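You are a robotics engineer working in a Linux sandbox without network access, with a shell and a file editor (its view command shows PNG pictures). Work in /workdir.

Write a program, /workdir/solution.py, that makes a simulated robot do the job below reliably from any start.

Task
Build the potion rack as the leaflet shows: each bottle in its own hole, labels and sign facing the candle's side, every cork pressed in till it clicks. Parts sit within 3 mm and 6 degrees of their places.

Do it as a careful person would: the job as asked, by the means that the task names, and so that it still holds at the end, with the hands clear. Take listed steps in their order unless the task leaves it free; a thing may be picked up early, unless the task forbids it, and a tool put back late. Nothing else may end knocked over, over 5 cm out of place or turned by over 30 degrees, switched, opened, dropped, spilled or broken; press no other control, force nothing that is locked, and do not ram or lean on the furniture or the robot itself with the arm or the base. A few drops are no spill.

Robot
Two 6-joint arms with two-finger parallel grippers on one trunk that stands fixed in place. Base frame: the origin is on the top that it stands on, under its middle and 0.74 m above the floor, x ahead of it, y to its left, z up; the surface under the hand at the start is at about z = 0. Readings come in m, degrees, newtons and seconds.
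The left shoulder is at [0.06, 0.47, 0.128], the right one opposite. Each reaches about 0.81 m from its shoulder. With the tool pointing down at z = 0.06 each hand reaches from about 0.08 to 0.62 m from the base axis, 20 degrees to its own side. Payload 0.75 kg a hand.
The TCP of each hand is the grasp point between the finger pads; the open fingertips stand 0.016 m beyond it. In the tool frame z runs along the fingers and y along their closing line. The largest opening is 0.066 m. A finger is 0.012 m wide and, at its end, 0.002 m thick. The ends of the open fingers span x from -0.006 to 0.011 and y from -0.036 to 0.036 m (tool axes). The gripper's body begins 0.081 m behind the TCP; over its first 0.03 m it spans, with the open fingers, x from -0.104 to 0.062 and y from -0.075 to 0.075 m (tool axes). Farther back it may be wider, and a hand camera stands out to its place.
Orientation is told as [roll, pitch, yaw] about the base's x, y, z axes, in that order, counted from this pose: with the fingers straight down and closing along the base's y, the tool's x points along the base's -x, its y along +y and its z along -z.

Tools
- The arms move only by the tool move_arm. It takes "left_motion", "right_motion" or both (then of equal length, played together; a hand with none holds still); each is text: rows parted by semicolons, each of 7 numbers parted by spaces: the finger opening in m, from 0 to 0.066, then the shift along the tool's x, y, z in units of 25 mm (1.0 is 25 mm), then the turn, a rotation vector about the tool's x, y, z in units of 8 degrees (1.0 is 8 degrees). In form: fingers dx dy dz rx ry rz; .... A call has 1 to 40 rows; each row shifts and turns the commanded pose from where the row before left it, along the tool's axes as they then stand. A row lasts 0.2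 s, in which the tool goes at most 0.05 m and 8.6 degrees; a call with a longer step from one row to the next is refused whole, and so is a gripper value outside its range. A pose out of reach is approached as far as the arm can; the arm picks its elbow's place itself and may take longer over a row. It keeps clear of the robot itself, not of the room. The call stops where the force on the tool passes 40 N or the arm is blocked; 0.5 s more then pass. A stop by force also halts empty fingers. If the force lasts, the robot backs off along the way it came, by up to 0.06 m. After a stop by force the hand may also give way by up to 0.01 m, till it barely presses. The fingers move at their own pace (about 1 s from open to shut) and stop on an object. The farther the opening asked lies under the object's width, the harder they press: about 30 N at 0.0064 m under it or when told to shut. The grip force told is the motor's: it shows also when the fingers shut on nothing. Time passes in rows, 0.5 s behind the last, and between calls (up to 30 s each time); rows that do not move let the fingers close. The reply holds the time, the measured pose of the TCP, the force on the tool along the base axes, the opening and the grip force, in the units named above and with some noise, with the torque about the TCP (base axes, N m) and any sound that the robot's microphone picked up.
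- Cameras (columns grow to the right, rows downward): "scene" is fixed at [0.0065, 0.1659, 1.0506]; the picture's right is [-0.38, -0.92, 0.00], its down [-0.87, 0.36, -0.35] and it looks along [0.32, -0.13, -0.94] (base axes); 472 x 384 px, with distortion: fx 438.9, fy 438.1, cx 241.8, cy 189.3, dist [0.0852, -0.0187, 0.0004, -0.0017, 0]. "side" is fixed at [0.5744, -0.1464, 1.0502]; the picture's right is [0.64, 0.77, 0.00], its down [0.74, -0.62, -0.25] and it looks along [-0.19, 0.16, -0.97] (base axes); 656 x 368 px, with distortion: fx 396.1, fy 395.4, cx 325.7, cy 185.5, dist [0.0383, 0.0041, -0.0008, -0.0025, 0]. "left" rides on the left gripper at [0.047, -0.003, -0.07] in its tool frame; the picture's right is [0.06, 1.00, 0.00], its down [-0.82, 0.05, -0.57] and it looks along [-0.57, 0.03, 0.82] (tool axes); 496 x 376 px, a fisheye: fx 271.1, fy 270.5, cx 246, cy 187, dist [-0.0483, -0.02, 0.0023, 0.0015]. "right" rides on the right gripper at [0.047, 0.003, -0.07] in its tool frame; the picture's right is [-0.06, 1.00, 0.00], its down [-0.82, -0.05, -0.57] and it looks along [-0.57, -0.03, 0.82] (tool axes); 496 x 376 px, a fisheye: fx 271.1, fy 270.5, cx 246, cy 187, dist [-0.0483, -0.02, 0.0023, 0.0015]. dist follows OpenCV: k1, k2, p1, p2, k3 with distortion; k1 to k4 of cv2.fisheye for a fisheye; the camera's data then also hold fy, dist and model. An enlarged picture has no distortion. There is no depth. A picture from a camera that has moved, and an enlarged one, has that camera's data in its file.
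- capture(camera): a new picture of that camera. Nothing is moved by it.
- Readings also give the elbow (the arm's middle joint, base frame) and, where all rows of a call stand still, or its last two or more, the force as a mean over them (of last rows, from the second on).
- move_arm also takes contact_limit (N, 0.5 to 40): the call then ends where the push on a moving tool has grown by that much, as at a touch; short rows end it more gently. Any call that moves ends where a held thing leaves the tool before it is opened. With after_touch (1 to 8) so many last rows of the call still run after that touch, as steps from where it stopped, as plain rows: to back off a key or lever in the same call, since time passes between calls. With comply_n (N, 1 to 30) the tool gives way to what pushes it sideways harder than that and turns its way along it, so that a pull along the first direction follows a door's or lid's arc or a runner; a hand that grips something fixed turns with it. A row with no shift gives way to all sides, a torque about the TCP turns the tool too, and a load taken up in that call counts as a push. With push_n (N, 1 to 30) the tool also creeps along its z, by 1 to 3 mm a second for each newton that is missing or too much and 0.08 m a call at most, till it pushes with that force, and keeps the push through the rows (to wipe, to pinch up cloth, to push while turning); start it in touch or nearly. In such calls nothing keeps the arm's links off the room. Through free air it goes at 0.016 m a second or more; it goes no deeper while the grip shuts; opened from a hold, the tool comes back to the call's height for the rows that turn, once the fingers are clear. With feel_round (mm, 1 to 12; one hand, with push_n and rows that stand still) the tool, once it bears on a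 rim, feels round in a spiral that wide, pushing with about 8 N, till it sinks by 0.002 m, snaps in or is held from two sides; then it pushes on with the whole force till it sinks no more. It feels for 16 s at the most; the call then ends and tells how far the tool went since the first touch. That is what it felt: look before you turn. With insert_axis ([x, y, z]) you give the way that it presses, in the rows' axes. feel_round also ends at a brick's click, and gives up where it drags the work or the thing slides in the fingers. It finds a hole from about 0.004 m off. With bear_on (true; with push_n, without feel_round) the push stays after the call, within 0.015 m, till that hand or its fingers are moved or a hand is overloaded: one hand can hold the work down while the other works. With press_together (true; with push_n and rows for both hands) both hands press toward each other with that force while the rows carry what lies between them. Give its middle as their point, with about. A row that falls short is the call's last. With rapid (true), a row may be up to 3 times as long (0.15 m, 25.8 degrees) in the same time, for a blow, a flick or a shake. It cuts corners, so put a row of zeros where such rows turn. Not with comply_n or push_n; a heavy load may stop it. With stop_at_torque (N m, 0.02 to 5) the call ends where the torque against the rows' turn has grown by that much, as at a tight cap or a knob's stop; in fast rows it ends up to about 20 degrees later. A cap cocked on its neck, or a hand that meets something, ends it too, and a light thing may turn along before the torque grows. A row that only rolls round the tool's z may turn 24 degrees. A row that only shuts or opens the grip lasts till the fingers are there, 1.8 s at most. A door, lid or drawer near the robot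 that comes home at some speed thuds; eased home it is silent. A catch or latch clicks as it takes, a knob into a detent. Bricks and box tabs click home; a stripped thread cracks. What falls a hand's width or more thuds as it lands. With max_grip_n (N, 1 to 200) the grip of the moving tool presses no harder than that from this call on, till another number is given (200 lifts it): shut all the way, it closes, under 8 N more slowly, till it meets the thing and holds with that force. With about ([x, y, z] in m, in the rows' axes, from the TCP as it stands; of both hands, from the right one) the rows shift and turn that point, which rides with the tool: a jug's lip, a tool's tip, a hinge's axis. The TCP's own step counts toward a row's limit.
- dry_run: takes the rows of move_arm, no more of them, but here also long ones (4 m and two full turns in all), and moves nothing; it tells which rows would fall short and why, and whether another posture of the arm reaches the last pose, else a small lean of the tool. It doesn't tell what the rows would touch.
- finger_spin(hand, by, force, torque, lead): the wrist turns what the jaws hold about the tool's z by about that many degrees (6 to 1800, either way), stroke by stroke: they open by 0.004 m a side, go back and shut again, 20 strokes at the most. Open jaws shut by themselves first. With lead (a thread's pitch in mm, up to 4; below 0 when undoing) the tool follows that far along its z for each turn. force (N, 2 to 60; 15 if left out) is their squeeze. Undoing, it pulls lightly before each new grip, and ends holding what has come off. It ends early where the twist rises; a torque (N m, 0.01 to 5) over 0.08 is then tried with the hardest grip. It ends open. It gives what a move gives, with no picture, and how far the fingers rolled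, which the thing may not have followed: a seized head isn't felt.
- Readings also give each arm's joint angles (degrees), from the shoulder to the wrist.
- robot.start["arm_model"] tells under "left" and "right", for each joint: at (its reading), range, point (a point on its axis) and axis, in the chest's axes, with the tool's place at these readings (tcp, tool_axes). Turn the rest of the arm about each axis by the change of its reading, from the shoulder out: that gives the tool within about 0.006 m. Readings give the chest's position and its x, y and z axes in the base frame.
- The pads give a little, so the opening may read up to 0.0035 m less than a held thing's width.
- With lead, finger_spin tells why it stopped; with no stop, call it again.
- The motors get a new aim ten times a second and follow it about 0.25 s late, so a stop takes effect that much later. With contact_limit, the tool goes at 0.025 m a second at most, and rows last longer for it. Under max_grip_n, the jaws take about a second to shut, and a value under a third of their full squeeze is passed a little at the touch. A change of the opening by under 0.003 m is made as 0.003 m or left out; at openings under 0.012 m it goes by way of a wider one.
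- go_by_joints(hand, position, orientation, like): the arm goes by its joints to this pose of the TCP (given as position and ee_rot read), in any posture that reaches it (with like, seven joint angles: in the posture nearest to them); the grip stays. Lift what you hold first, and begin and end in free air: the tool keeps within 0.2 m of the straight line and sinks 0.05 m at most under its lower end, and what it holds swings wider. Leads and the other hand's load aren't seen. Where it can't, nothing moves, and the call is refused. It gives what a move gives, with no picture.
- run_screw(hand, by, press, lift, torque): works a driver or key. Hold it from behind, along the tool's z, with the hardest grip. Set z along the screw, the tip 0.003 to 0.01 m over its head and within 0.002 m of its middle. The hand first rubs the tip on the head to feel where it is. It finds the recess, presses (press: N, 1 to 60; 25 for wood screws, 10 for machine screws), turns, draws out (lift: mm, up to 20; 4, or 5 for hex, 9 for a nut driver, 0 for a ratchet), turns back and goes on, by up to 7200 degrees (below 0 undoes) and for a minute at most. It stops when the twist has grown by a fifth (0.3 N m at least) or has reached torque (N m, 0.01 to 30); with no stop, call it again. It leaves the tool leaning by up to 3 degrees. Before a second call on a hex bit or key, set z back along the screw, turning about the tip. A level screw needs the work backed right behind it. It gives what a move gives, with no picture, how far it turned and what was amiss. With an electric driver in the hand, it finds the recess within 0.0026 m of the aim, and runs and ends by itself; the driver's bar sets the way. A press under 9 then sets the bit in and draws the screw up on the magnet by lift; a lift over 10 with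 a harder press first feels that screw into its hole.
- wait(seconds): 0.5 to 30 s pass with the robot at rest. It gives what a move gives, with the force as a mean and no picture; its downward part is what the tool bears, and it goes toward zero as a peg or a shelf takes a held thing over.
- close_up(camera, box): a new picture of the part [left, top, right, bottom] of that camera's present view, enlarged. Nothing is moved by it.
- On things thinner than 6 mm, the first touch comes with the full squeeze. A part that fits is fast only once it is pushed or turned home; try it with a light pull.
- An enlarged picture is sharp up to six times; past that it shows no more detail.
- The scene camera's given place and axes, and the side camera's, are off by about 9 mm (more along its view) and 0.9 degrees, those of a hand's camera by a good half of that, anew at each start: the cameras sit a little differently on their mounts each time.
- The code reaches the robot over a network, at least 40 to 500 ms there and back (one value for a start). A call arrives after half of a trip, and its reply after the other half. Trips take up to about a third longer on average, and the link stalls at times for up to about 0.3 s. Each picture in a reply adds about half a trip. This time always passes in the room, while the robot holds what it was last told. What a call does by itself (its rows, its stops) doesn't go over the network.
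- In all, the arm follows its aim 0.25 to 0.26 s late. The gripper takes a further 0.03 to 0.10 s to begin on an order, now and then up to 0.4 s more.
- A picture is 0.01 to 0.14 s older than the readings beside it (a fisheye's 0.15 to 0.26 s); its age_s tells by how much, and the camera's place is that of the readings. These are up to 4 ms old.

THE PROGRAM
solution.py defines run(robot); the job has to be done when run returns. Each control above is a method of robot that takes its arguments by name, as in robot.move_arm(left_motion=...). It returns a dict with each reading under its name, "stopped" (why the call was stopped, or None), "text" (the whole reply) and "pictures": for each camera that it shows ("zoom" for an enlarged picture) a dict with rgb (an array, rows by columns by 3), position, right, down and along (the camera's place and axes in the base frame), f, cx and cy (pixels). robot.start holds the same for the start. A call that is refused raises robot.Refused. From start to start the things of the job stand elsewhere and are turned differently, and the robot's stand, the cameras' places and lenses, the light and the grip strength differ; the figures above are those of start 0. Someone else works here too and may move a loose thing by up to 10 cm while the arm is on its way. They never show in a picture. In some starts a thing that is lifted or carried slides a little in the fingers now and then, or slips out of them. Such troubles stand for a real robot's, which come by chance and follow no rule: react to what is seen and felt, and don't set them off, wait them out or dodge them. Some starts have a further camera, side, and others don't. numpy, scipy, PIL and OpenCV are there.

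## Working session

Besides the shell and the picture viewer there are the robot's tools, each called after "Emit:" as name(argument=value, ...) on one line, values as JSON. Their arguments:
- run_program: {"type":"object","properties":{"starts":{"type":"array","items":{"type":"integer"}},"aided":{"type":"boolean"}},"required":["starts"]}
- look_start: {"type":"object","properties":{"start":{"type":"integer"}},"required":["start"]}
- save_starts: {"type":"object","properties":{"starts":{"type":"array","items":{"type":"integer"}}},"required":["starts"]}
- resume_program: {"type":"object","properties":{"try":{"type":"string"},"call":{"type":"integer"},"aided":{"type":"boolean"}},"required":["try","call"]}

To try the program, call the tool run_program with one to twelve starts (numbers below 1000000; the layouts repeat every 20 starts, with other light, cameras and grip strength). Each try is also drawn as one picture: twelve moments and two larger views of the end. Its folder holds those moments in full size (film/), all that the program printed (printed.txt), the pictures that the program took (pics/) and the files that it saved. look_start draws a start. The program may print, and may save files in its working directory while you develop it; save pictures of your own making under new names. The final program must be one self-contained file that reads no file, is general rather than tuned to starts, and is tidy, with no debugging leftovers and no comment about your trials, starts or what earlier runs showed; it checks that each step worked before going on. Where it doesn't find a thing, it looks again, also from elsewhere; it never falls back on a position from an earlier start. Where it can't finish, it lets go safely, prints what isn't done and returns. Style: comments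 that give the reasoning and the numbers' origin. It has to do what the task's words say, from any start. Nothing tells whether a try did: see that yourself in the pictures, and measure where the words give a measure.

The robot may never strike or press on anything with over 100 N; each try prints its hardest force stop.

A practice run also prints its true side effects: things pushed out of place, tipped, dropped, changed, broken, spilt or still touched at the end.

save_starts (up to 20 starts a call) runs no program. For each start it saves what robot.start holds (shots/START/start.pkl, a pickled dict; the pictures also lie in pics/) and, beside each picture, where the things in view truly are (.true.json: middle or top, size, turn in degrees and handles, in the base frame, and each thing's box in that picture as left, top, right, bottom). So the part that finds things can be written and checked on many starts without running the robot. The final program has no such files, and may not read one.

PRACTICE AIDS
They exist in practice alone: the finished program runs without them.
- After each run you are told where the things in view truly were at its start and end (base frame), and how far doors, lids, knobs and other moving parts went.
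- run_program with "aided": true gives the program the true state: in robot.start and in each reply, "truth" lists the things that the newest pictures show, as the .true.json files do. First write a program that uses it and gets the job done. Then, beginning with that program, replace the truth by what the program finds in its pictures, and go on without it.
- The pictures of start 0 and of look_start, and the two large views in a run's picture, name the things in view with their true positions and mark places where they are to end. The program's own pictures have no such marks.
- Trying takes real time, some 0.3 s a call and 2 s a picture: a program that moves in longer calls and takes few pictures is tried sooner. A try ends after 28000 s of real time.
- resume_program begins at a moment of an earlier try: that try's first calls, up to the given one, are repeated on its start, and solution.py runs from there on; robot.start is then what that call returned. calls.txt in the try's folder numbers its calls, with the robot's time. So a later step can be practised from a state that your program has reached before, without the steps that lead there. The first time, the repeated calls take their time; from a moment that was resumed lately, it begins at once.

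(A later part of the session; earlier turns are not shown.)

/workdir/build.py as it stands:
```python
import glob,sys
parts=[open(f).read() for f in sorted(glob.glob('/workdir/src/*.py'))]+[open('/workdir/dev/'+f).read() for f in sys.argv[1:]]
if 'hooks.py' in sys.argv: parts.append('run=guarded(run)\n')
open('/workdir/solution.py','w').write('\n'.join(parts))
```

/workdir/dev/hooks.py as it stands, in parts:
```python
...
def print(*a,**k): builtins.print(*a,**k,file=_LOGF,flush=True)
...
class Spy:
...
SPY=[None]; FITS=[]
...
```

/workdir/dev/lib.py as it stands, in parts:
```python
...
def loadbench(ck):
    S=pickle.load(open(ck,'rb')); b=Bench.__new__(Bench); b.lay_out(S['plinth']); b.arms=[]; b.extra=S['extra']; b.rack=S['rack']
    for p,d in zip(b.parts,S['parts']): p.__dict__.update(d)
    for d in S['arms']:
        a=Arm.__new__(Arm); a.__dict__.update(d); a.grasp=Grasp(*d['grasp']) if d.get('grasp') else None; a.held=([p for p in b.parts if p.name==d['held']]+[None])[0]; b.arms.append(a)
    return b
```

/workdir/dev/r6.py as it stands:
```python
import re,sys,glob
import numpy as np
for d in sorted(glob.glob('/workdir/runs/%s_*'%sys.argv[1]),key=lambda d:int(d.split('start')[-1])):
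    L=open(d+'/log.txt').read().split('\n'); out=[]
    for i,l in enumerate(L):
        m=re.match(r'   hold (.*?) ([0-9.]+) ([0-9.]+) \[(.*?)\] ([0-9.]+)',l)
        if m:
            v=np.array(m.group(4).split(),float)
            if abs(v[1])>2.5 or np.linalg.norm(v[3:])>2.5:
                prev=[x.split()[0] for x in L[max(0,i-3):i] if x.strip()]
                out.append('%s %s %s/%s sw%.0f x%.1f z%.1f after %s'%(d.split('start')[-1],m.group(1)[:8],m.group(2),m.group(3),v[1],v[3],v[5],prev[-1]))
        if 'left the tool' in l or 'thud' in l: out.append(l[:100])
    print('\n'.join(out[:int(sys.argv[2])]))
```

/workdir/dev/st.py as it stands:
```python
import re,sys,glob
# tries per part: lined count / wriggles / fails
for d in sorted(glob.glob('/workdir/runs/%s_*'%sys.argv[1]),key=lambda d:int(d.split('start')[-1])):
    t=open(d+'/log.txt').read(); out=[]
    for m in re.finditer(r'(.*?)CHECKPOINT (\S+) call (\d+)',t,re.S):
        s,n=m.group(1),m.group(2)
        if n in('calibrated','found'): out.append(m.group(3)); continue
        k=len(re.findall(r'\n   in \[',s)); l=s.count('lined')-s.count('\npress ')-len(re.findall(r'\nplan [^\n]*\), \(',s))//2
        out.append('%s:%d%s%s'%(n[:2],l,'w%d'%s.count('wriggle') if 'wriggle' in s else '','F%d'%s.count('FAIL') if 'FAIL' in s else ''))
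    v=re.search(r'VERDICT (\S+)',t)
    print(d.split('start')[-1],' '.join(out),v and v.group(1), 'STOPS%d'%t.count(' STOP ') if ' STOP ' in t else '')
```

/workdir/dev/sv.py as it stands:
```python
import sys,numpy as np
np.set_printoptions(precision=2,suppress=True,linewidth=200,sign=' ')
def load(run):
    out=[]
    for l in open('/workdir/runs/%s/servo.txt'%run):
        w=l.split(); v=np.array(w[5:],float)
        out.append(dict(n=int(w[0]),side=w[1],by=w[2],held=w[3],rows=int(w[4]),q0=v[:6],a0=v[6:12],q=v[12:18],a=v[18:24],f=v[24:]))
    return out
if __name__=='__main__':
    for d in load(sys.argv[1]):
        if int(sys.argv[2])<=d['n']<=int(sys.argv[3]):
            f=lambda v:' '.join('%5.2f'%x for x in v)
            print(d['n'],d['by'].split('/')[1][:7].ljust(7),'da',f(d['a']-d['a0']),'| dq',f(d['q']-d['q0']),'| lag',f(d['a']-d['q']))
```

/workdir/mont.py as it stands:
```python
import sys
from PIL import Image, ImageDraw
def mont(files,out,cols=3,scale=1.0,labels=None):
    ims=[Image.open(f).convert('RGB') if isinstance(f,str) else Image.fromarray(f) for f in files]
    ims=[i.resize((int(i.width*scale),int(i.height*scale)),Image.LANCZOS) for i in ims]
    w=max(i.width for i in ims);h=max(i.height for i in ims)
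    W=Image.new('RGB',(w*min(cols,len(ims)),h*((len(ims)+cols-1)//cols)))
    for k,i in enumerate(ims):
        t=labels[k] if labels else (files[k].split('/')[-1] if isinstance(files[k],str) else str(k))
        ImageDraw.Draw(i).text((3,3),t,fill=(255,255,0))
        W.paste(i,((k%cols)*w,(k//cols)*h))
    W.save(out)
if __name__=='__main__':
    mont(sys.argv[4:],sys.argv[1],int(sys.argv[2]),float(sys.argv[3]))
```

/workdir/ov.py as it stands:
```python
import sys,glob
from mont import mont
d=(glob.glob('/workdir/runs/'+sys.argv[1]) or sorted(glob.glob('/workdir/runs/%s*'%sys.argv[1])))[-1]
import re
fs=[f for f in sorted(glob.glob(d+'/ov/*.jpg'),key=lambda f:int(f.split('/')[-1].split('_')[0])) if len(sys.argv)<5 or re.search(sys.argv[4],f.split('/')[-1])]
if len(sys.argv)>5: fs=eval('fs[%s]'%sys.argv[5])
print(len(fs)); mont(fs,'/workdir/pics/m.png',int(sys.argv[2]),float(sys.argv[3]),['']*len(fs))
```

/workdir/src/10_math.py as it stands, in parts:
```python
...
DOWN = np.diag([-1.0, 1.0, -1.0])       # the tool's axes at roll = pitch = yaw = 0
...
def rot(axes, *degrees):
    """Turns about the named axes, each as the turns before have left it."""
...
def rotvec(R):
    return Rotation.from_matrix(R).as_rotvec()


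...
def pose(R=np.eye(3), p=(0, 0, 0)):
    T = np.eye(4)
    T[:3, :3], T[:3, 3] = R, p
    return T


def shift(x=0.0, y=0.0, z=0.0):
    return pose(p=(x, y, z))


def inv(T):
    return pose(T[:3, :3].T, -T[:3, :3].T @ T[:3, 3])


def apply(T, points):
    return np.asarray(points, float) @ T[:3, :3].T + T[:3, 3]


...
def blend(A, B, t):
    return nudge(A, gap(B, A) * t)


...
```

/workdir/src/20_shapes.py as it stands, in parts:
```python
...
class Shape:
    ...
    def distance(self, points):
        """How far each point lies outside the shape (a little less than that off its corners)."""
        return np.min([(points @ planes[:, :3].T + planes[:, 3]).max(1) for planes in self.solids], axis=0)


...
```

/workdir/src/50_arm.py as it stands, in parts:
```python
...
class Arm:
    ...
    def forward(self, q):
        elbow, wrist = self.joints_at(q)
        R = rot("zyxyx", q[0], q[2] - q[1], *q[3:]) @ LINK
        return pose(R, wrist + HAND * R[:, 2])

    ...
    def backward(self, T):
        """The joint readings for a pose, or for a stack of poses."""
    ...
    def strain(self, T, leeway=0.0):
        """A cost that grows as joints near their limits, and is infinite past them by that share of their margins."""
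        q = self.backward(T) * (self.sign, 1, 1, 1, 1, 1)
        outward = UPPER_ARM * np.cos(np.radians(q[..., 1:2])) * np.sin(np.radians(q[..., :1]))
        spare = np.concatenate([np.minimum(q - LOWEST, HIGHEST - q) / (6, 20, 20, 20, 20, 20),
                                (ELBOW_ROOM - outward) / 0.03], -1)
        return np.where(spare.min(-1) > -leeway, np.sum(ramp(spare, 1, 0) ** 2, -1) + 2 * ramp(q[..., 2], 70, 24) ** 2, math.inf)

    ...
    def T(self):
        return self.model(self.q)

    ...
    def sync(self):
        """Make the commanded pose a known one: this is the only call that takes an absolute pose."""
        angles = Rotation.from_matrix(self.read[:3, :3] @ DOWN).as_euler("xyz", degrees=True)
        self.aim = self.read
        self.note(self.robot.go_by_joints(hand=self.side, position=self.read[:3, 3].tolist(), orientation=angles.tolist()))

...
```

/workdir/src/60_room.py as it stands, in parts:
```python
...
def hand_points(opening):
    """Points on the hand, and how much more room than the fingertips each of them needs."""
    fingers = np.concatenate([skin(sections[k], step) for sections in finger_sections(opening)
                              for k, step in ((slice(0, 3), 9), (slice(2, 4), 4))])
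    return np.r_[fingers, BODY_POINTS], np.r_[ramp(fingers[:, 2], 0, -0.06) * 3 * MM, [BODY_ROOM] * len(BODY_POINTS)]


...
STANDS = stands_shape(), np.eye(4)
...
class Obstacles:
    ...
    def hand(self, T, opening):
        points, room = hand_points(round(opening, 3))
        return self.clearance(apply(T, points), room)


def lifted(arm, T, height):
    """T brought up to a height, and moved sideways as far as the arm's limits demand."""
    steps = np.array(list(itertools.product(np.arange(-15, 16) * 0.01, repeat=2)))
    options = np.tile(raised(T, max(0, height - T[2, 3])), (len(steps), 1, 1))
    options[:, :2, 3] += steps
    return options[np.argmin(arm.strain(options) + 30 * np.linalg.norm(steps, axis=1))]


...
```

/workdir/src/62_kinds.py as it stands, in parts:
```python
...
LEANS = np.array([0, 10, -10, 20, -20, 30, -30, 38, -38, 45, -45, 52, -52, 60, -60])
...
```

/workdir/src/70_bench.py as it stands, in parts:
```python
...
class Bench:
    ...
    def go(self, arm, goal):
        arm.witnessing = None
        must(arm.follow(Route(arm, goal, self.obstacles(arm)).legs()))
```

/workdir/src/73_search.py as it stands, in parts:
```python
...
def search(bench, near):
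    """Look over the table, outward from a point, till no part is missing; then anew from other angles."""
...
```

```bash
cd /workdir && cat > dev/t3.py <<'E'
from lib import *
from sv import load
b=loadbench('/workdir/runs/056_start12/ck_red_bottle.pkl'); a=b.arms[0]
for d in load('056_start12'):
    if 610<=d['n']<=630:
        print(d['n'],d['by'],d['rows'],'q',d['q'].round(1),'lag',(d['a']-d['q']).round(2),d['f'],(a.forward(d['q'])[:3,3]*1000).round(), (a.forward(d['a'])[:3,3]*1000).round())
p=[p for p in b.parts if p.name=='blue bottle'][0]; print(p.T)
print([ (p.name,(p.middle*1000).round()) for p in b.parts])
E
cd dev; python3 t3.py; ls ../runs/056_start12/ov | grep -E "^6[0-3]"; sed -n '612,620p' ../runs/056_start12/calls.txt
```

```text
611 go/follow/drive 35 q [  21.8  102.   128.     9.7   80.3   27.2] lag [ 0.06  0.89  0.15 -0.06 -0.27  0.55] [ 4.1  1.8  1.3] [ 188. -383.  106.] [ 188. -383.  108.]
614 pick/move/drive 3 q [  22.7  100.2  129.6    9.6   77.7   27.9] lag [ 0.07 -0.08  0.27 -0.22 -0.04  0.35] [ 0. -1.  3.] [ 186. -382.   93.] [ 184. -383.   92.]
616 pick/move/drive 6 q [  23.5   98.7  133.1   10.3   72.8   27.7] lag [-0.03  0.01 -0.06  0.02  0.06  0.08] [ 0.6 -0.5  2.1] [ 178. -381.   73.] [ 178. -381.   73.]
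617 pick/let_go/fingers 3 q [  23.5   98.7  133.1   10.3   72.8   27.7] lag [-0.01  0.01 -0.11  0.02  0.1   0.1 ] [ 0.4  0.   3.1] [ 178. -381.   73.] [ 178. -381.   73.]
618 let_go/move/drive 8 q [  20.7  101.6  124.9    9.    83.9   27.2] lag [ 0.34  0.97 -0.53 -0.01 -0.13  0.22] [ 0.4  1.6 -3.5] [ 195. -385.  121.] [ 198. -384.  125.]
621 go/follow/drive 2 q [  21.6  101.   127.6    9.3   81.2   28. ] lag [ 0.55 -0.42  0.25  0.22 -0.85  0.22] [ 0.2 -0.2  1.6] [ 188. -385.  106.] [ 188. -383.  103.]
624 pick/move/drive 3 q [  22.3  100.5  129.9    9.5   78.    27.7] lag [ 0.48 -0.69 -0.07  0.3  -0.5  -0.09] [ 0.2 -0.7  3. ] [ 184. -384.   93.] [ 184. -382.   91.]
626 pick/move/drive 6 q [  23.4   99.8  132.3    9.8   74.7   28. ] lag [ 0.   -0.02 -0.06 -0.    0.04  0.01] [ 0.6  0.8  1.3] [ 178. -383.   80.] [ 179. -383.   80.]
627 pick/let_go/fingers 3 q [  23.3   99.8  132.4    9.8   74.7   28. ] lag [ 0.04 -0.07 -0.12 -0.02  0.06 -0.04] [-0.2  0.8  2.3] [ 178. -383.   79.] [ 179. -383.   80.]
628 let_go/move/drive 8 q [  21.2  102.4  124.2    8.7   85.2   27.9] lag [-0.06  0.69 -0.78 -0.07  0.09 -0.24] [ 0.7  0.6 -3.7] [ 194. -386.  127.] [ 198. -385.  132.]
[[ 0.15 -0.99 -0.    0.17]
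 [ 0.99  0.15  0.   -0.38]
 [-0.   -0.    1.    0.01]
 [ 0.    0.    0.    1.  ]]
[('right end', array([ 300., -163.,   74.])), ('left end', array([ 301.,   31.,   74.])), ('shelf', array([301., -66.,  41.])), ('green bottle', array([ 301.,    3.,   54.])), ('purple bottle', array([301., -43.,  54.])), ('red bottle', array([300., -89.,  54.])), ('blue bottle', array([ 167., -379.,   40.])), ('cork of the green bottle', array([ 409.,  198.,   16.])), ('cork of the purple bottle', array([ 309.,   93.,   17.])), ('cork of the red bottle', array([ 174., -228.,   14.])), ('cork of the blue bottle', array([ 347., -308.,   17.])), ('sign', array([424., -67.,  27.])), ('candle', array([ 359., -248.,   37.]))]
606_check_red_bottle.jpg
606_rack.jpg
610_pre_blue_bottle.jpg
613_pre_blue_bottle.jpg
623_pre_blue_bottle.jpg
633_pre_blue_bottle.jpg
612 946.3 s wait
613 946.4 s close_up
614 947.8 s move_arm
615 949.2 s move_arm
616 950.1 s go_by_joints
617 951.3 s move_arm
618 953.5 s move_arm
619 954.6 s wait
620 955.7 s wait
```

```bash
cd /workdir && cat > dev/e17.py <<'E'
def run(robot):
    SPY[0]=Spy(robot); b=Bench(robot); rng=np.random.default_rng(0); out=[]
    for a in b.arms: a.sync(); b.go(a,a.home)
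    a=b.arms[0]; ob=Obstacles([STANDS]); n=0
    while n<700:
        near=n%3
        r,t=rng.uniform(0.1,0.22),rng.uniform(-0.5,1.8)
        p=np.array([0.06+r*np.cos(t),-0.47+r*np.sin(t),rng.uniform(0.015,0.08)]) if near else np.array([rng.uniform(0.06,0.2),rng.uniform(-0.25,0.1),rng.uniform(0.015,0.08)])
        R=rot('zy',rng.uniform(0,360),rng.choice(LEANS))@DOWN; T=pose(R,p)
        if not np.isfinite(a.strain(T)) or not np.isfinite(a.strain(T@shift(z=-0.06))) or ob.hand(T,0.046)<-0.01: continue
        n+=1
        A=T@shift(z=-0.06); A=lifted(a,A,0.2); qa,qb=a.backward(a.aim),a.backward(A)
        path=[a.forward(qa+(qb-qa)*(i+1)/16) for i in range(16)]+[blend(A,T@shift(z=-0.06),(i+1)/6) for i in range(6)]+[T@shift(z=-0.06+0.01*(i+1)) for i in range(6)]
        rows=[]; P=a.aim
        for B in path:
            s=inv(P)@B; rows.append(' '.join('%.5f'%x for x in(0.046,*s[:3,3]/0.025,*np.degrees(rotvec(s[:3,:3]))/8))); P=B
        try: txt=robot.dry_run(right_motion='; '.join(rows))['text']
        except robot.Refused as e: txt='REFUSED '+str(e)
        out.append((T,a.backward(T),ob.hand(T,0.046),txt,path))
    pickle.dump(out,open('probe.pkl','wb'))
E
python3 build.py hooks.py e17.py
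```

```text
(no output)
```

Emit:
run_program(starts=[12])

```text
start 12: the program ran to its end; ended at 85 s after 704 calls; force stops 0; side effects: none; picture: runs/062_start12/film.png
truly, at the start (base frame, m): rack end middle [0.41, 0.225, 0.069], turned -90.0 degrees; rack end middle [0.41, -0.355, 0.069], turned -90.0 degrees; holed shelf middle [0.187, -0.065, 0.018], turned -90.0 degrees; potion bottle middle [0.223, 0.308, 0.015], turned -36.0 degrees; potion bottle middle [0.208, -0.28, 0.041], turned -76.0 degrees; potion bottle middle [0.299, 0.322, 0.016], turned -102.0 degrees; potion bottle middle [0.166, -0.379, 0.041], turned 172.0 degrees; potions sign middle [0.42, -0.065, 0.027], turned -90.0 degrees; resin candle middle [0.357, -0.247, 0.038], turned -117.0 degrees; cork stopper middle [0.404, 0.2, 0.018], turned -92.0 degrees; cork stopper middle [0.345, -0.307, 0.018], turned -164.0 degrees; cork stopper middle [0.304, 0.094, 0.018], turned -103.0 degrees; cork stopper middle [0.171, -0.228, 0.018], turned 27.0 degrees; cotton napkin middle [0.304, -0.538, 0.023], its own corners [[0.31, -0.548, 0.001], [0.264, -0.635, 0.001], [0.329, -0.564, 0.001], [0.351, -0.416, 0.001]], 21% lying open; purple t-shirt middle [0.283, 0.43, 0.031], its own corners (two of the hem, then the upper outer ends) [[0.204, 0.425, 0.001], [0.276, 0.433, 0.001], [0.333, 0.332, 0.001], [0.228, 0.506, 0.001]], the middle of its top edge [0.367, 0.407, 0.005], 20% lying open; potion rack plinth middle [0.285, -0.065, 0.015], turned -90.0 degrees
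truly, at the end (base frame, m): rack end middle [0.41, 0.225, 0.069], turned -90.0 degrees; rack end middle [0.41, -0.355, 0.069], turned -90.0 degrees; holed shelf middle [0.187, -0.065, 0.018], turned -90.0 degrees; potion bottle middle [0.223, 0.308, 0.015], turned -36.0 degrees; potion bottle middle [0.208, -0.28, 0.041], turned -76.0 degrees; potion bottle middle [0.299, 0.322, 0.016], turned -102.0 degrees; potion bottle middle [0.166, -0.379, 0.041], turned 172.0 degrees; potions sign middle [0.42, -0.065, 0.027], turned -90.0 degrees; resin candle middle [0.357, -0.247, 0.038], turned -117.0 degrees; cork stopper middle [0.404, 0.2, 0.018], turned -92.0 degrees; cork stopper middle [0.345, -0.307, 0.018], turned -164.0 degrees; cork stopper middle [0.304, 0.094, 0.018], turned -103.0 degrees; cork stopper middle [0.171, -0.228, 0.018], turned 27.0 degrees; purple t-shirt middle [0.283, 0.43, 0.031], its own corners (two of the hem, then the upper outer ends) [[0.204, 0.425, 0.001], [0.276, 0.433, 0.001], [0.333, 0.332, 0.001], [0.228, 0.506, 0.001]], the middle of its top edge [0.367, 0.407, 0.005], 20% lying open; cotton napkin middle [0.304, -0.538, 0.023], its own corners [[0.31, -0.548, 0.001], [0.264, -0.635, 0.001], [0.329, -0.564, 0.001], [0.351, -0.416, 0.001]], 21% lying open; potion rack plinth middle [0.285, -0.065, 0.015], turned -90.0 degrees
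```

```bash
cd /workdir && cat > dev/t4.py <<'E'
from lib import *
import re,collections
out=pickle.load(open('/workdir/runs/062_start12/probe.pkl','rb'))
c=collections.Counter(re.sub(r'-?[0-9.]+','#',t[3])[:300] for t in out)
for k,v in c.most_common(12): print(v,repr(k))
for t in out[:400:40]: print(t[3])
E
cd dev; python3 t4.py
```

```text
594 'every row is in reach'
18 "right hand would fall short: row # (row #: the arm would meet the robot's body; short by # m and # degrees; no clear posture reaches the last pose from here; it does with the tool turned by [#, #, #] degrees about the base axes)"
17 "right hand would fall short: row #, # (row #: the arm would meet the robot's body; short by # m and # degrees; no clear posture reaches the last pose from here; it does with the tool turned by [#, #, #] degrees about the base axes)"
15 "right hand would fall short: row #, #, #, # (row #: the arm would meet the robot's body; short by # m and # degrees; no clear posture reaches the last pose from here)"
10 "right hand would fall short: row #, #, # (row #: the arm would meet the robot's body; short by # m and # degrees; no clear posture reaches the last pose from here)"
9 "right hand would fall short: row #, #, #, #, # (row #: the arm would meet the robot's body; short by # m and # degrees; no clear posture reaches the last pose from here)"
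8 "right hand would fall short: row #, #, #, # (row #: the arm would meet the robot's body; short by # m and # degrees; no clear posture reaches the last pose from here; it does with the tool turned by [#, #, #] degrees about the base axes)"
8 "right hand would fall short: row #, #, # (row #: the arm would meet the robot's body; short by # m and # degrees; no clear posture reaches the last pose from here; it does with the tool turned by [#, #, #] degrees about the base axes)"
5 "right hand would fall short: row #, #, #, #, #, #, # (row #: the arm would meet the robot's body; short by # m and # degrees; no clear posture reaches the last pose from here)"
4 "right hand would fall short: row #, # (row #: the arm would meet the robot's body; short by # m and # degrees; no clear posture reaches the last pose from here)"
4 "right hand would fall short: row #, #, #, #, #, # (row #: the arm would meet the robot's body; short by # m and # degrees; no clear posture reaches the last pose from here)"
2 "right hand would fall short: row # (row #: the arm would meet the robot's body; short by # m and # degrees; another posture of the arm reaches the last pose)"
every row is in reach
right hand would fall short: row 24, 25, 26, 27, 28 (row 24: the arm would meet the robot's body; short by 0.005 m and 0.0 degrees; no clear posture reaches the last pose from here)
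every row is in reach
every row is in reach
right hand would fall short: row 28 (row 28: the arm would meet the robot's body; short by 0.01 m and 0.0 degrees; no clear posture reaches the last pose from here; it does with the tool turned by [-7.0, 3.0, 13.0] degrees about the base axes)
right hand would fall short: row 25, 26, 27, 28 (row 25: the arm would meet the robot's body; short by 0.009 m and 0.0 degrees; no clear posture reaches the last pose from here)
every row is in reach
right hand would fall short: row 28 (row 28: the arm would meet the robot's body; short by 0.004 m and 0.0 degrees; no clear posture reaches the last pose from here; it does with the tool turned by [-5.0, 11.0, 9.0] degrees about the base axes)
every row is in reach
every row is in reach
```

```bash
cd /workdir && cat > dev/t4.py <<'E'
from lib import *
import re,collections
out=pickle.load(open('/workdir/runs/062_start12/probe.pkl','rb'))
ok=[];bad=[]
for T,q,c,txt,path in out:
    m=re.search(r'row (\d+)',txt)
    if not m: ok+=path[21:]
    else:
        k=int(m.group(1))-1
        if 'body' in txt: bad.append(path[k]); ok+=path[21:max(k-1,0)]
ok=np.array(ok); bad=np.array(bad); print(len(ok),len(bad))
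pickle.dump((ok,bad),open('/workdir/dev/okbad.pkl','wb'))
ob=Obstacles([STANDS]); 
def cl(T):
    P,room=hand_points(0.046); d=STANDS[0].distance(apply(T,P)); i=d.argmin(); return d[i],P[i],apply(T,P[i])
for T in bad[:100:3]:
    d,p,w=cl(T); print(round(d*1000),(p*1000).round(),(w*1000).round(),(T[:3,3]*1000).round(),T[:3,2].round(2),T[:3,0].round(2))
print(np.percentile([cl(T)[0] for T in ok],[0,1,5,10,25,50]))
E
cd dev; python3 t4.py
```

```text
4450 106
11 [ 30. -75. -81.] [ 146. -436.  132.] [ 184. -364.   51.] [ 0.  0. -1.] [-0.99  0.11  0.  ]
13 [-30. -75. -81.] [ 152. -451.  143.] [ 214. -520.   76.] [-0.18 -0.85 -0.5 ] [ 0.1   0.49 -0.87]
14 [ -2. -25.  16.] [ 172. -466.   82.] [ 200. -467.   92.] [-0.35 -0.62 -0.71] [ 0.35  0.62 -0.71]
11 [ 10. -30.   5.] [  60. -357.   63.] [  55. -326.   60.] [-0.61 -0.35 -0.71] [-0.61 -0.35  0.71]
19 [  8. -25.  16.] [ 165. -504.   80.] [ 195. -499.   84.] [-0.55  0.56 -0.62] [-0.43  0.44  0.79]
12 [ -2. -25.  16.] [ 144. -387.   51.] [ 170. -380.   62.] [-0.11 -0.61 -0.79] [ 0.14  0.77 -0.62]
19 [-2. 25. 16.] [ 154. -384.   31.] [ 177. -367.   39.] [-0.72  0.32 -0.62] [ 0.56 -0.25 -0.79]
71 [ -0. -41. -20.] [ 166. -574.  214.] [ 209. -577.  200.] [ 0.29  0.65 -0.71] [0.29 0.65 0.71]
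5 [ 30.  75. -81.] [ 141. -454.  159.] [ 209. -489.   74.] [-0.11 -0.14 -0.98] [-0.61 -0.77  0.17]
21 [  8. -25.  16.] [ 174. -489.   82.] [ 203. -490.   92.] [-0.24  0.44 -0.87] [-0.41  0.76  0.5 ]
14 [-106.  -30.  -86.] [ 155. -470.  176.] [ 202. -411.   59.] [-0.09 -0.33 -0.94] [ 0.25  0.91 -0.34]
27 [ 30. -75. -81.] [ 140. -546.  161.] [ 209. -515.   75.] [-0.14  0.31 -0.94] [-0.39  0.86  0.34]
18 [-30.  75. -81.] [ 161. -450.  123.] [ 203. -378.   44.] [-0.4   0.58 -0.71] [ 0.4  -0.58 -0.71]
-15 [ -30.  -75. -102.] [ 127. -463.  137.] [ 233. -444.   63.] [ 0.29  0.41 -0.87] [0.5  0.71 0.5 ]
18 [  8. -25.  16.] [ 147. -383.   57.] [ 166. -360.   63.] [-0.7   0.07 -0.71] [-0.7   0.07  0.71]
7 [-2. 25. 16.] [ 148. -393.   13.] [ 162. -369.   23.] [-0.71  0.01 -0.71] [ 0.71 -0.01 -0.71]
2 [ 62.  10. -72.] [ 138. -515.  104.] [ 211. -502.   44.] [ 0.17  0.05 -0.98] [-0.94 -0.3  -0.17]
6 [ 8. 25. 16.] [ 53. -22.  26.] [ 74. -43.  34.] [-0.6  -0.13 -0.79] [-0.77 -0.17  0.62]
-14 [  30.   75. -102.] [  74. -402.  125.] [  90. -289.   63.] [-0.33  0.52 -0.79] [ 0.43 -0.66 -0.62]
18 [ 30.  75. -81.] [ 132. -406.  180.] [ 200. -440.   95.] [-0.13 -0.48 -0.87] [-0.23 -0.84  0.5 ]
5 [ -30.  -75. -102.] [ 151. -446.   92.] [ 235. -361.   41.] [ 0.07  0.7  -0.71] [0.07 0.7  0.71]
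14 [ 30.  75. -81.] [ 140. -418.  142.] [ 216. -420.   57.] [ 0.08 -0.49 -0.87] [ 0.14 -0.85  0.5 ]
7 [ 8. 23. 16.] [ 127. -386.   52.] [ 156. -382.   54.] [-0.43 -0.75 -0.5 ] [-0.25 -0.43  0.87]
21 [-106.   30.  -86.] [ 136. -403.  165.] [ 194. -398.   37.] [-0.45  0.22 -0.87] [ 0.77 -0.39 -0.5 ]
22 [ 8. 25. 16.] [ 162. -413.   65.] [ 190. -425.   67.] [-0.74 -0.45 -0.5 ] [-0.43 -0.26  0.87]
22 [  8. -25.  16.] [ 182. -479.   65.] [ 211. -489.   68.] [-0.22  0.76 -0.62] [-0.18  0.59  0.79]
29 [-2. 25. 16.] [ 171. -523.   68.] [ 199. -526.   78.] [-0.27  0.65 -0.71] [ 0.27 -0.65 -0.71]
5 [ 15.  75. -81.] [ 159. -469.  101.] [ 237. -500.   28.] [ 0.06 -0.61 -0.79] [ 0.08 -0.78  0.62]
28 [ 8. 25. 16.] [ 168. -411.   65.] [ 195. -399.   69.] [-0.14 -0.78 -0.62] [-0.11 -0.61  0.79]
14 [ 8. 25. 16.] [ 157. -435.   88.] [ 184. -421.   94.] [-0.1  -0.7  -0.71] [-0.1  -0.7   0.71]
21 [ 8. 33. -2.] [ 180. -470.   88.] [ 206. -489.   80.] [-0.55 -0.67 -0.5 ] [-0.32 -0.38  0.87]
10 [  0. -75. -81.] [ 125. -394.  114.] [ 148. -318.   38.] [-0.27  0.21 -0.94] [-0.75  0.57  0.34]
16 [ 15. -41. -20.] [ 137. -547.  116.] [ 178. -544.   91.] [-0.07  0.49 -0.87] [-0.13  0.86  0.5 ]
28 [  8. -25.  16.] [ 171. -417.   60.] [ 198. -405.   68.] [-0.52  0.32 -0.79] [-0.67  0.41  0.62]
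[-0.0161  0.0023  0.0151  0.0228  0.0395  0.0642]
```

```bash
cd /workdir && cat > dev/t5.py <<'E'
from lib import *
from scipy.optimize import differential_evolution
ok,bad=pickle.load(open('/workdir/dev/okbad.pkl','rb'))
f=lambda A:A[A[:,1,3]<-0.27]
ok,bad=f(ok),f(bad); bad=bad[bad[:,2,3]<0.15]
ok=ok[np.hypot(ok[:,0,3]-0.06,ok[:,1,3]+0.47)<0.2]; print(len(ok),len(bad))
# hand as spheres along z
def score(x,show=False):
    R,z0,z1=x[:3]; 
    S=np.array([(0,0,x[3]),(x[4],0,x[5]),(x[6],x[7],x[8]),(x[6],-x[7],x[8]),(x[9],0,x[10])]); r=x[[11,12,13,13,14]]
    def d(A):
        P=(A[:,:3,:3]@S.T).transpose(0,2,1)+A[:,None,:3,3]-(0.06,-0.47,0); P[...,2]-=P[...,2].clip(z0,max(z1,z0)); return (np.linalg.norm(P,axis=2)-r-R).min(1)
    a,b=d(ok),d(bad)
    if show: print(np.percentile(a,[0,1,2,5,10])*1000,np.percentile(b,[0,25,50,75,90,100])*1000)
    return np.sum(np.maximum(-a,0))*0.3+np.sum(np.maximum(b,0))
res=differential_evolution(score,[(0.08,0.0801),(-0.05,0.1),(0,0.25),(-0.03,0.02),(-0.03,0.03),(-0.08,-0.02),(-0.03,0.03),(0,0.07),(-0.13,-0.05),(-0.09,0),(-0.15,-0.06)]+[(0,0.1)]*4,maxiter=400,seed=1,tol=1e-4)
print(res.fun,res.x*1000); score(res.x,True)
E
cd dev; time python3 t5.py
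```

```text
1605 102
0.18862728855001354 [  80.0958   57.1331   49.4944   -1.7304  -11.833   -71.38     -2.748    30.1187  -50.      -20.7579 -149.4416   70.5732   23.1899   71.151    99.9962]
[-17.7057  -7.016   -4.0861   0.1796   4.3371] [-27.0267  -8.2205  -3.5455  -0.2359   3.7713  10.7758]
real	0m38.114s
user	0m38.431s
sys	0m0.048s
```

```bash
cd /workdir && grep -l "left the" runs/0[3-6]*/log.txt | while read f; do echo $f $(grep -E "FAIL.*(left the)" $f | cut -c1-70); done; echo; for f in runs/05[0-6]*/log.txt; do x=$(grep -E "FAIL.*(not where|has moved|shifted)" $f | head -3| cut -c1-75); [ -n "$x" ] && echo $f $x; done; python3 dev/r6.py 056 12 2>/dev/null | cut -c1-200
```

```text
runs/040_start0/log.txt

runs/055_start10/log.txt FAIL green bottle 440 the green bottle is not where it was
runs/055_start3/log.txt FAIL green bottle 415 the green bottle is not where it was
runs/055_start8/log.txt FAIL blue bottle 1003 the blue bottle is not where it was FAIL blue bottle 1112 the blue bottle is not where it was FAIL blue bottle 1167 the blue bottle is not where it was
runs/055_start9/log.txt FAIL cork of the green bottle 669 the cork of the green bottle is not whe
runs/056_start1/log.txt FAIL cork of the green bottle 583 the cork of the green bottle is not whe
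runs/056_start14/log.txt FAIL shelf 453 the shelf is not where it was
runs/056_start17/log.txt FAIL cork of the red bottle 694 the cork of the red bottle is not where i
1 green bo 0.87/0.75 sw-0 x-1.5 z3.4 after plan
1 candle 0.8/0.7 sw-6 x-2.2 z-2.7 after lined
1 candle 0.88/0.8 sw4 x2.4 z2.2 after plinth
1 candle 0.71/0.68 sw1 x-2.4 z-6.4 after lined
1 candle 0.87/0.79 sw0 x2.4 z6.3 after plinth
11 cork of  1.0/0.83 sw3 x0.1 z1.2 after at
11 cork of  0.97/0.96 sw4 x0.0 z1.2 after plinth

13 green bo 0.82/0.71 sw2 x1.9 z1.9 after plinth
13 candle 0.77/0.72 sw2 x2.3 z-1.0 after lined

15 right en 0.98/0.9 sw0 x1.0 z6.8 after plinth
15 shelf 0.54/0.53 sw0 x0.4 z-3.6 after lined
16 cork of  0.95/0.81 sw8 x2.0 z-4.9 after [639]
16 cork of  0.76/0.72 sw-1 x0.7 z-3.0 after lined
16 cork of  0.99/0.89 sw-7 x-1.2 z-0.6 after [917]
17 cork of  1.0/0.92 sw3 x-0.1 z0.7 after at
17 cork of  1.0/0.97 sw3 x0.1 z0.8 after plinth
18 cork of  0.98/0.97 sw3 x0.1 z0.4 after plinth
18 cork of  1.0/0.95 sw3 x0.6 z0.3 after plinth
19 shelf 0.56/0.53 sw0 x0.1 z-3.0 after lined
```

```bash
cd /workdir && python3 dev/st.py 056 | cut -c1-200; cat dev/ed.py; for s in 11 13 17 18 1 16; do grep -E "FAIL" runs/056_start$s/log.txt | cut -c1-120 | sed "s/^/$s/"; tail -1 runs/056_start$s/log.txt; done
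```

```text
1 105 172 ri:1 le:1 sh:1 gr:1 pu:1 re:1 bl:1 co:1F1 co:1 co:1 co:1 si:1 ca:3 ok 
11 105 168 ri:3 le:1 sh:1 gr:1 pu:1w1 re:1 bl:1 co:1 co:1 co:2 co:1 si:1 ca:1 ok 
12 103 148 ri:1 le:2 sh:4 gr:2 pu:1 re:1 BAD 
13 105 178 ri:1 le:1 sh:1 gr:1 pu:1 re:1 bl:1 co:1 co:1 co:1 co:2 si:1 ca:1 ok 
14 102 159 ri:1 le:2 BAD STOPS1
15 105 160 ri:1 le:1 BAD 
16 105 178 ri:1 le:1 sh:1 gr:1 pu:1 re:1 bl:1 co:1 co:19F2 co:1 co:5 si:1 ca:2 ok 
17 105 181 ri:1 le:1F1 sh:1 gr:1 pu:1 re:1 bl:1 co:1 co:1 co:1F1 co:1 si:1 ca:2 ok 
18 105 162 ri:1 le:1 sh:2 gr:1 pu:1 re:1 bl:1 co:1 co:1 co:1 co:1 si:1 ca:1 ok 
19 103 156 ri:1 le:3w1 None 
def sub(f,a,b,n=1):
    f='/workdir/'+f; s=open(f).read(); assert a in s,(f,a[:80]); open(f,'w').write(s.replace(a,b) if n==0 else s.replace(a,b,n))
def cut(f,a,b,new):
    """replace from marker a up to (not including) marker b (None = end)"""
    f='/workdir/'+f; s=open(f).read(); i=s.index(a); j=len(s) if b is None else s.index(b,i+1); open(f,'w').write(s[:i]+new+s[j:])
rig 0.5/0/0 lef 0.5/0/0 she 0.0/0/0 gre 1.0/0/0 pur 1.0/0/0 red 1.0/0/0 blu 1.4/0/0 cor 1.1/0/0 cor 1.1/0/0 cor 1.1/0/0 cor 1.5/0/0 sig 0.0/0/0 can 0.1/0/0
rig 0.5/0/0 lef 1.1/0/0 she 1.0/0/0 gre 1.0/0/0 pur 1.0/0/0 red 0.0/0/1 blu 1.0/0/0 cor 1.1/0/0 cor 1.1/0/0 cor 0.5/0/0 cor 1.1/0/0 sig 0.0/0/0 can 0.1/0/0
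17  FAIL left end 241 the fingers missed the left end
17  FAIL cork of the red bottle 694 the cork of the red bottle is not where it was
rig 0.5/0/0 lef 1.1/0/0 she 1.4/0/0 gre 1.4/0/0 pur 1.4/0/0 red 1.4/0/0 blu 1.0/0/0 cor 1.5/0/0 cor 1.5/0/0 cor 1.5/0/0 cor 1.1/0/0 sig 1.0/0/0 can 0.1/0/0
rig 0.5/0/0 lef 0.5/0/0 she 0.0/0/0 gre 0.0/0/0 pur 0.0/0/0 red 1.0/0/0 blu 0.0/0/0 cor 0.5/0/0 cor 0.5/0/0 cor 1.1/0/0 cor 0.5/0/0 sig 0.0/0/0 can 1.0/0/0
1  FAIL cork of the green bottle 583 the cork of the green bottle is not where it was
rig 1.1/0/0 lef 0.5/0/0 she 1.0/0/0 gre 1.0/0/0 pur 1.0/0/0 red 1.0/0/0 blu 1.4/0/0 cor 1.1/0/0 cor 1.1/0/0 cor 1.1/0/0 cor 1.5/0/0 sig 0.0/0/0 can 0.1/0/0
16  FAIL cork of the purple bottle 755 the cork of the purple bottle does not go in
16  FAIL cork of the purple bottle 913 the cork of the purple bottle does not go in
rig 1.1/0/0 lef 0.5/0/0 she 1.0/0/0 gre 2.2/0/0 pur 2.2/0/0 red 1.4/0/0 blu 2.0/0/0 cor 2.3/0/0 cor 2.3/0/0 cor 1.5/0/0 cor 2.1/0/0 sig 1.0/0/0 can 1.0/0/0
```

```bash
cd /workdir && awk '/CHECKPOINT cork_of_the_green/{f=1} /CHECKPOINT cork_of_the_purple/{f=0} f' runs/056_start16/log.txt | grep -vE "plinth|  rack" | cut -c1-170 | head -64; ls runs/056_start16/ov | grep purple_bottle | awk -F_ '$1>620 && $1<960' | tr '\n' ' '
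```

```text
CHECKPOINT cork_of_the_green_bottle call 631
plan cork of the purple bottle 3.94 [('left', [-0.0, 10.0], 0.1, 0.8, [350.0, 8.0, 79.0], 0)]
   pre cork of the purple bottle 0.99 0.92 148 [-0.48 -0.63  0.   -0.76  0.48  0.06]
   at grasp [-0.01 -0.3   0.35  1.29  0.02  1.75] 1 [-0.09 -0.35  0.36  0.2  -0.18 -0.06]
   [639] TRUTH cork stopper [451.0, 240.0, 22.0] 105.0 7
   hold cork of the purple bottle 0.95 0.81 [-0.02  8.14  0.    1.98 -0.12 -4.94] 0.0176
plan cork of the purple bottle 4.9 [('left', [0.0, 2.0], 0.0, 1.9, [350.0, 8.0, 79.0], 0)]
   hold cork of the purple bottle 0.96 0.87 [-0.03 -0.   -0.   -0.45  0.12  0.1 ] 0.0173
   host purple bottle 0.81 [-0.21 -0.18  0.11]
      lined 7      sink [0.4 0.1 1.7] [0.4 0.4 1.6] [0.6 0.4 0.5] [-0.2  1.3 -4.6] [-4.3  8.  -0.2]
   hold cork of the purple bottle 0.76 0.72 [ 0.07 -0.87 -0.    0.7   0.3  -3.  ] 0.0173
   in [ 1.24  0.05  0.39 -0.42  0.57 -1.6 ]
   hold cork of the purple bottle 0.68 0.59 [ 0.11  0.11  0.   -0.29  0.52  0.6 ] 0.0173
   host purple bottle 0.81 [-0.43  1.64 -0.33]
      lined 4      sink [ 0.1 -0.6  3.9] [ 0.  -0.5  1.1] [ 0.4 -0.4 -1.2] [ 0.5 -0.5 -1.3] [ 0.9 -0.7 -1.3] [ 1.2 -1.5 -1.4] [-2.6  3.9  9. ]
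      lined 8      sink [ 0.2 -0.4  1.9] [ 0.6 -0.8  2. ] [ 0.7 -0.8  1.1] [-0.1 -0.   0.4] [-0.2  0.3 -1.3] [-0.  -0.1 -1.4] [-5.6  9.2  3.9]
      lined 8      sink [-0.1  0.3  0.4] [ 0.5 -0.3 -0.7] [ 0.8 -0.7 -1. ] [ 1.3 -1.3 -1.2] [ 1.4 -1.5 -1.3] [ 2.2 -2.  10.6]
   hold cork of the purple bottle 0.72 0.65 [ 0.08 -1.71  0.   -0.29  0.46 -0.3 ] 0.0173
   host purple bottle 0.83 [-0.2   0.57  0.08]
      lined 3      sink [-0.2 -0.1  2.3] [-0.2 -0.1 -0.4] [ 0.1 -0.4 -1.3] [ 0.3 -0.5 -1.3] [ 0.6 -0.9 -1.4] [-4.7  7.6  5.7]
      lined 8      sink [-0.  -0.2  1.1] [ 0.2 -0.3 -0.2] [-0.  -0.  -1.3] [-0.2  0.3 -1.8] [ 0.   0.1 -1.8] [-4.4  7.2  5.7]
      lined 4      sink [-0.2 -0.   1.3] [ 0.2  0.5 -0.8] [ 0.2  0.6 -0.8] [ 0.4  0.5 -0.8] [ 0.7  0.2 -0.9] [ 0.2 -2.  12. ]
  FAIL cork of the purple bottle 755 the cork of the purple bottle does not go in
plan cork of the purple bottle 4.27 [('left', [-0.0, 5.0], 0.0, 1.3, [350.0, 8.0, 79.0], 0)]
   hold cork of the purple bottle 0.83 0.76 [ 0.1  -0.19  0.    0.32  0.49  0.19] 0.0173
   host purple bottle 0.97 [ 0.51 -0.27  0.12]
      lined 4      sink [ 0.3 -0.   3. ] [0.2 0.2 0.2] [ 0.6 -0.1 -1.4] [ 1.  -0.6 -1.4] [ 1.1 -0.6 -1.4] [ 1.6 -1.3 -1.4] [-5.2  9.1  7.6]
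      lined 6      sink [ 0.3 -0.1  1.1] [ 0.8 -0.7 -1.2] [ 1.1 -1.6 -1.3] [ 1.  -1.4 -1.4] [ 1.1 -1.5 -1.5] [-2.6  5.6  8.2]
      lined 3      sink [ 0.1 -0.2  2.2] [-0.5  1.  -0.7] [-0.4  0.9 -0.7] [-0.1  0.8 -0.7] [ 0.5  0.1 -0.7] [-0.7 -0.6 15.5]
   hold cork of the purple bottle 0.9 0.79 [ 0.11 -0.16  0.01 -0.13  0.33 -0.52] 0.0173
   host purple bottle 0.67 [ 1.4  -0.93  0.2 ]
      lined 8      sink [0.1 0.  2.5] [ 0.1 -1.7  2.8] [-1.  -1.6  0.4] [-0.8 -1.6 -1.2] [-0.4 -2.  -1.3] [-0.3 -2.6 -1.4] [-0.1 -2.7 -1.5] [-4.   5.1  8.8]
      lined 12      sink [ 0.4 -0.   1.6] [ 0.   1.1 -0.1] [ 0.3  1.2 -0.6] [ 0.2  1.2 -0.6] [ 0.2  1.2 -0.6] [-3.9  3.3  8. ]
      lined 6   [850] TRUTH rack end [348.0, -115.0, 74.0] -90.0 2
      sink [ 0.  -0.5  1.4] [-0.1 -0.8  1.4] [ 0.2 -1.1 -1.1] [ 0.5 -1.4 -1.1] [ 0.6 -1.9 -1.1] [ 0.7 -2.2 -1.2] [-3.2  5.4 10.1]
   [852] TRUTH rack end [348.0, 78.0, 74.0] -90.0 3
   hold cork of the purple bottle 0.88 0.82 [ 0.1  -0.66  0.01 -0.17  0.25  0.03] 0.0173
   host purple bottle 0.53 [ 1.08 -0.36  0.26]
      lined 7      sink [0.1 0.5 0.5] [-0.5 -0.7  2. ] [ 0.  -1.  -0.4] [ 0.  -1.  -0.8] [ 0.1 -1.  -0.8] [ 0.2 -1.3 -0.9] [ 0.5 -1.6 -1.2] [-0.2 -0.4 14.7]
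      lined 20      sink [0.  0.2 2.4] [0.  0.4 2.4] [0.  0.2 1.1] [ 0.   0.7 -0.9] [ 0.2  0.6 -1. ] [ 0.3  0.4 -1.1] [-1.   0.7 10.4]
      lined 3      sink [-0.1  0.1  2.8] [-0.3  0.1 -0.5] [-0.2 -0.1 -0.5] [-0.3 -0.2 -0.5] [-0.1 -0.6 -0.8] [-5.   7.4 10.1]
  FAIL cork of the purple bottle 913 the cork of the purple bottle does not go in
plan cork of the purple bottle 9.16 [('left', [-0.0, 6.0], 0.0, 2.2, [269.0, 165.0, 8.0], 0), ('left', [-0.0, 10.0], 0.1, 0.8, [350.0, 8.0, 79.0], 0)]
   [917] TRUTH potion bottle [349.0, 5.0, 54.0] -90.0 0
   hold cork of the purple bottle 0.99 0.89 [ 0.1  -6.59  0.01 -1.21  0.21 -0.58] 0.0173
   [921] TRUTH cork stopper [266.0, 161.0, 24.0] -15.0 4
   [923] TRUTH cork stopper [266.0, 163.0, 20.0] -15.0 3
      lined 15      sink [ 0.6 -1.2  3.7] [0.8 0.3 3.4] [0.6 1.1 0.5] [ 0.4  1.2 -0.4] [ 0.3  1.2 -0.7] [ 0.2  1.2 -0.7] [-2.6  3.5 17.1]
   pre cork of the purple bottle 0.99 0.93 136 [-0.05  0.15 -0.    0.31  0.35 -1.21]
plan cork of the purple bottle 3.93 [('left', [-0.0, 10.0], 0.1, 0.8, [350.0, 8.0, 79.0], 0)]
   pre cork of the purple bottle 1.0 0.95 141 [ 0.12 -0.19 -0.   -0.23  0.31  1.39]
   at grasp [-0.03 -0.15  0.28  1.27  0.12 -1.33] 3 [-0.38 -0.37 -0.4  -0.53 -0.97  0.4 ]
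   hold cork of the purple bottle 1.0 0.98 [ 0.01  1.84  0.   -0.33  0.04  0.72] 0.0176
plan cork of the purple bottle 3.95 [('left', [0.0, 8.0], 0.0, 0.9, [350.0, 8.0, 79.0], 0)]
   hold cork of the purple bottle 1.0 0.98 [0.01 1.69 0.   0.21 0.09 0.49] 0.0176
   host purple bottle 0.99 [ 0.42 -0.14  0.12]
      lined 23      sink [ 0.3 -0.2  0.1] [ 1.1 -0.5  1.6] [ 0.8 -1.8 -0.4] [ 0.8 -1.8 -0.7] [ 0.9 -2.4 -0.7] [ 1.  -2.4 -0.8] [-1.   2.1  8.4]
      lined 23      sink [-0.2 -0.6  1.3] [-0.3 -0.8  0.6] [-0.2 -0.8 -0.9] [-0.7  0.4 -4.8] [ 0.9 -1.2  2.1]
   hold cork of the purple bottle 1.0 0.99 [-0.    0.53 -0.    0.01  0.02 -0.04] 0.0176
   in [ 0.39 -0.14  0.24 -0.84 -0.19 -5.42]
   down [-0.12  0.15 -0.14  0.03 -0.18  1.01] [ 4.5 -8.   1.3]
   down 0 [-0.12  0.15 -0.14  0.03 -0.18  1.01] [ 4.5 -8.   1.3]
   CHECK cork of the purple bottle 0.98 0.95 [0.02 0.13 0.06] [-0.2  0.2  1.4]
press left 2.19 10
635_pre_cork_of_the_purple_bottle.jpg 642_hold_cork_of_the_purple_bottle.jpg 647_hold_cork_of_the_purple_bottle.jpg 647_host_purple_bottle.jpg 660_hold_cork_of_the_purple_bottle.jpg 672_hold_cork_of_the_purple_bottle.jpg 674_host_purple_bottle.jpg 722_hold_cork_of_the_purple_bottle.jpg 724_host_purple_bottle.jpg 764_hold_cork_of_the_purple_bottle.jpg 764_host_purple_bottle.jpg 805_hold_cork_of_the_purple_bottle.jpg 807_host_purple_bottle.jpg 862_hold_cork_of_the_purple_bottle.jpg 864_host_purple_bottle.jpg 920_hold_cork_of_the_purple_bottle.jpg 945_pre_cork_of_the_purple_bottle.jpg 948_pre_cork_of_the_purple_bottle.jpg 957_hold_cork_of_the_purple_bottle.jpg 
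```

```bash
cd /workdir && python3 ov.py 056_start16 4 0.8 '^(635|642|647|660|672|674|764|920|957)_(pre|hold|host)' 2>&1 | tail -1
```

```text
11
```

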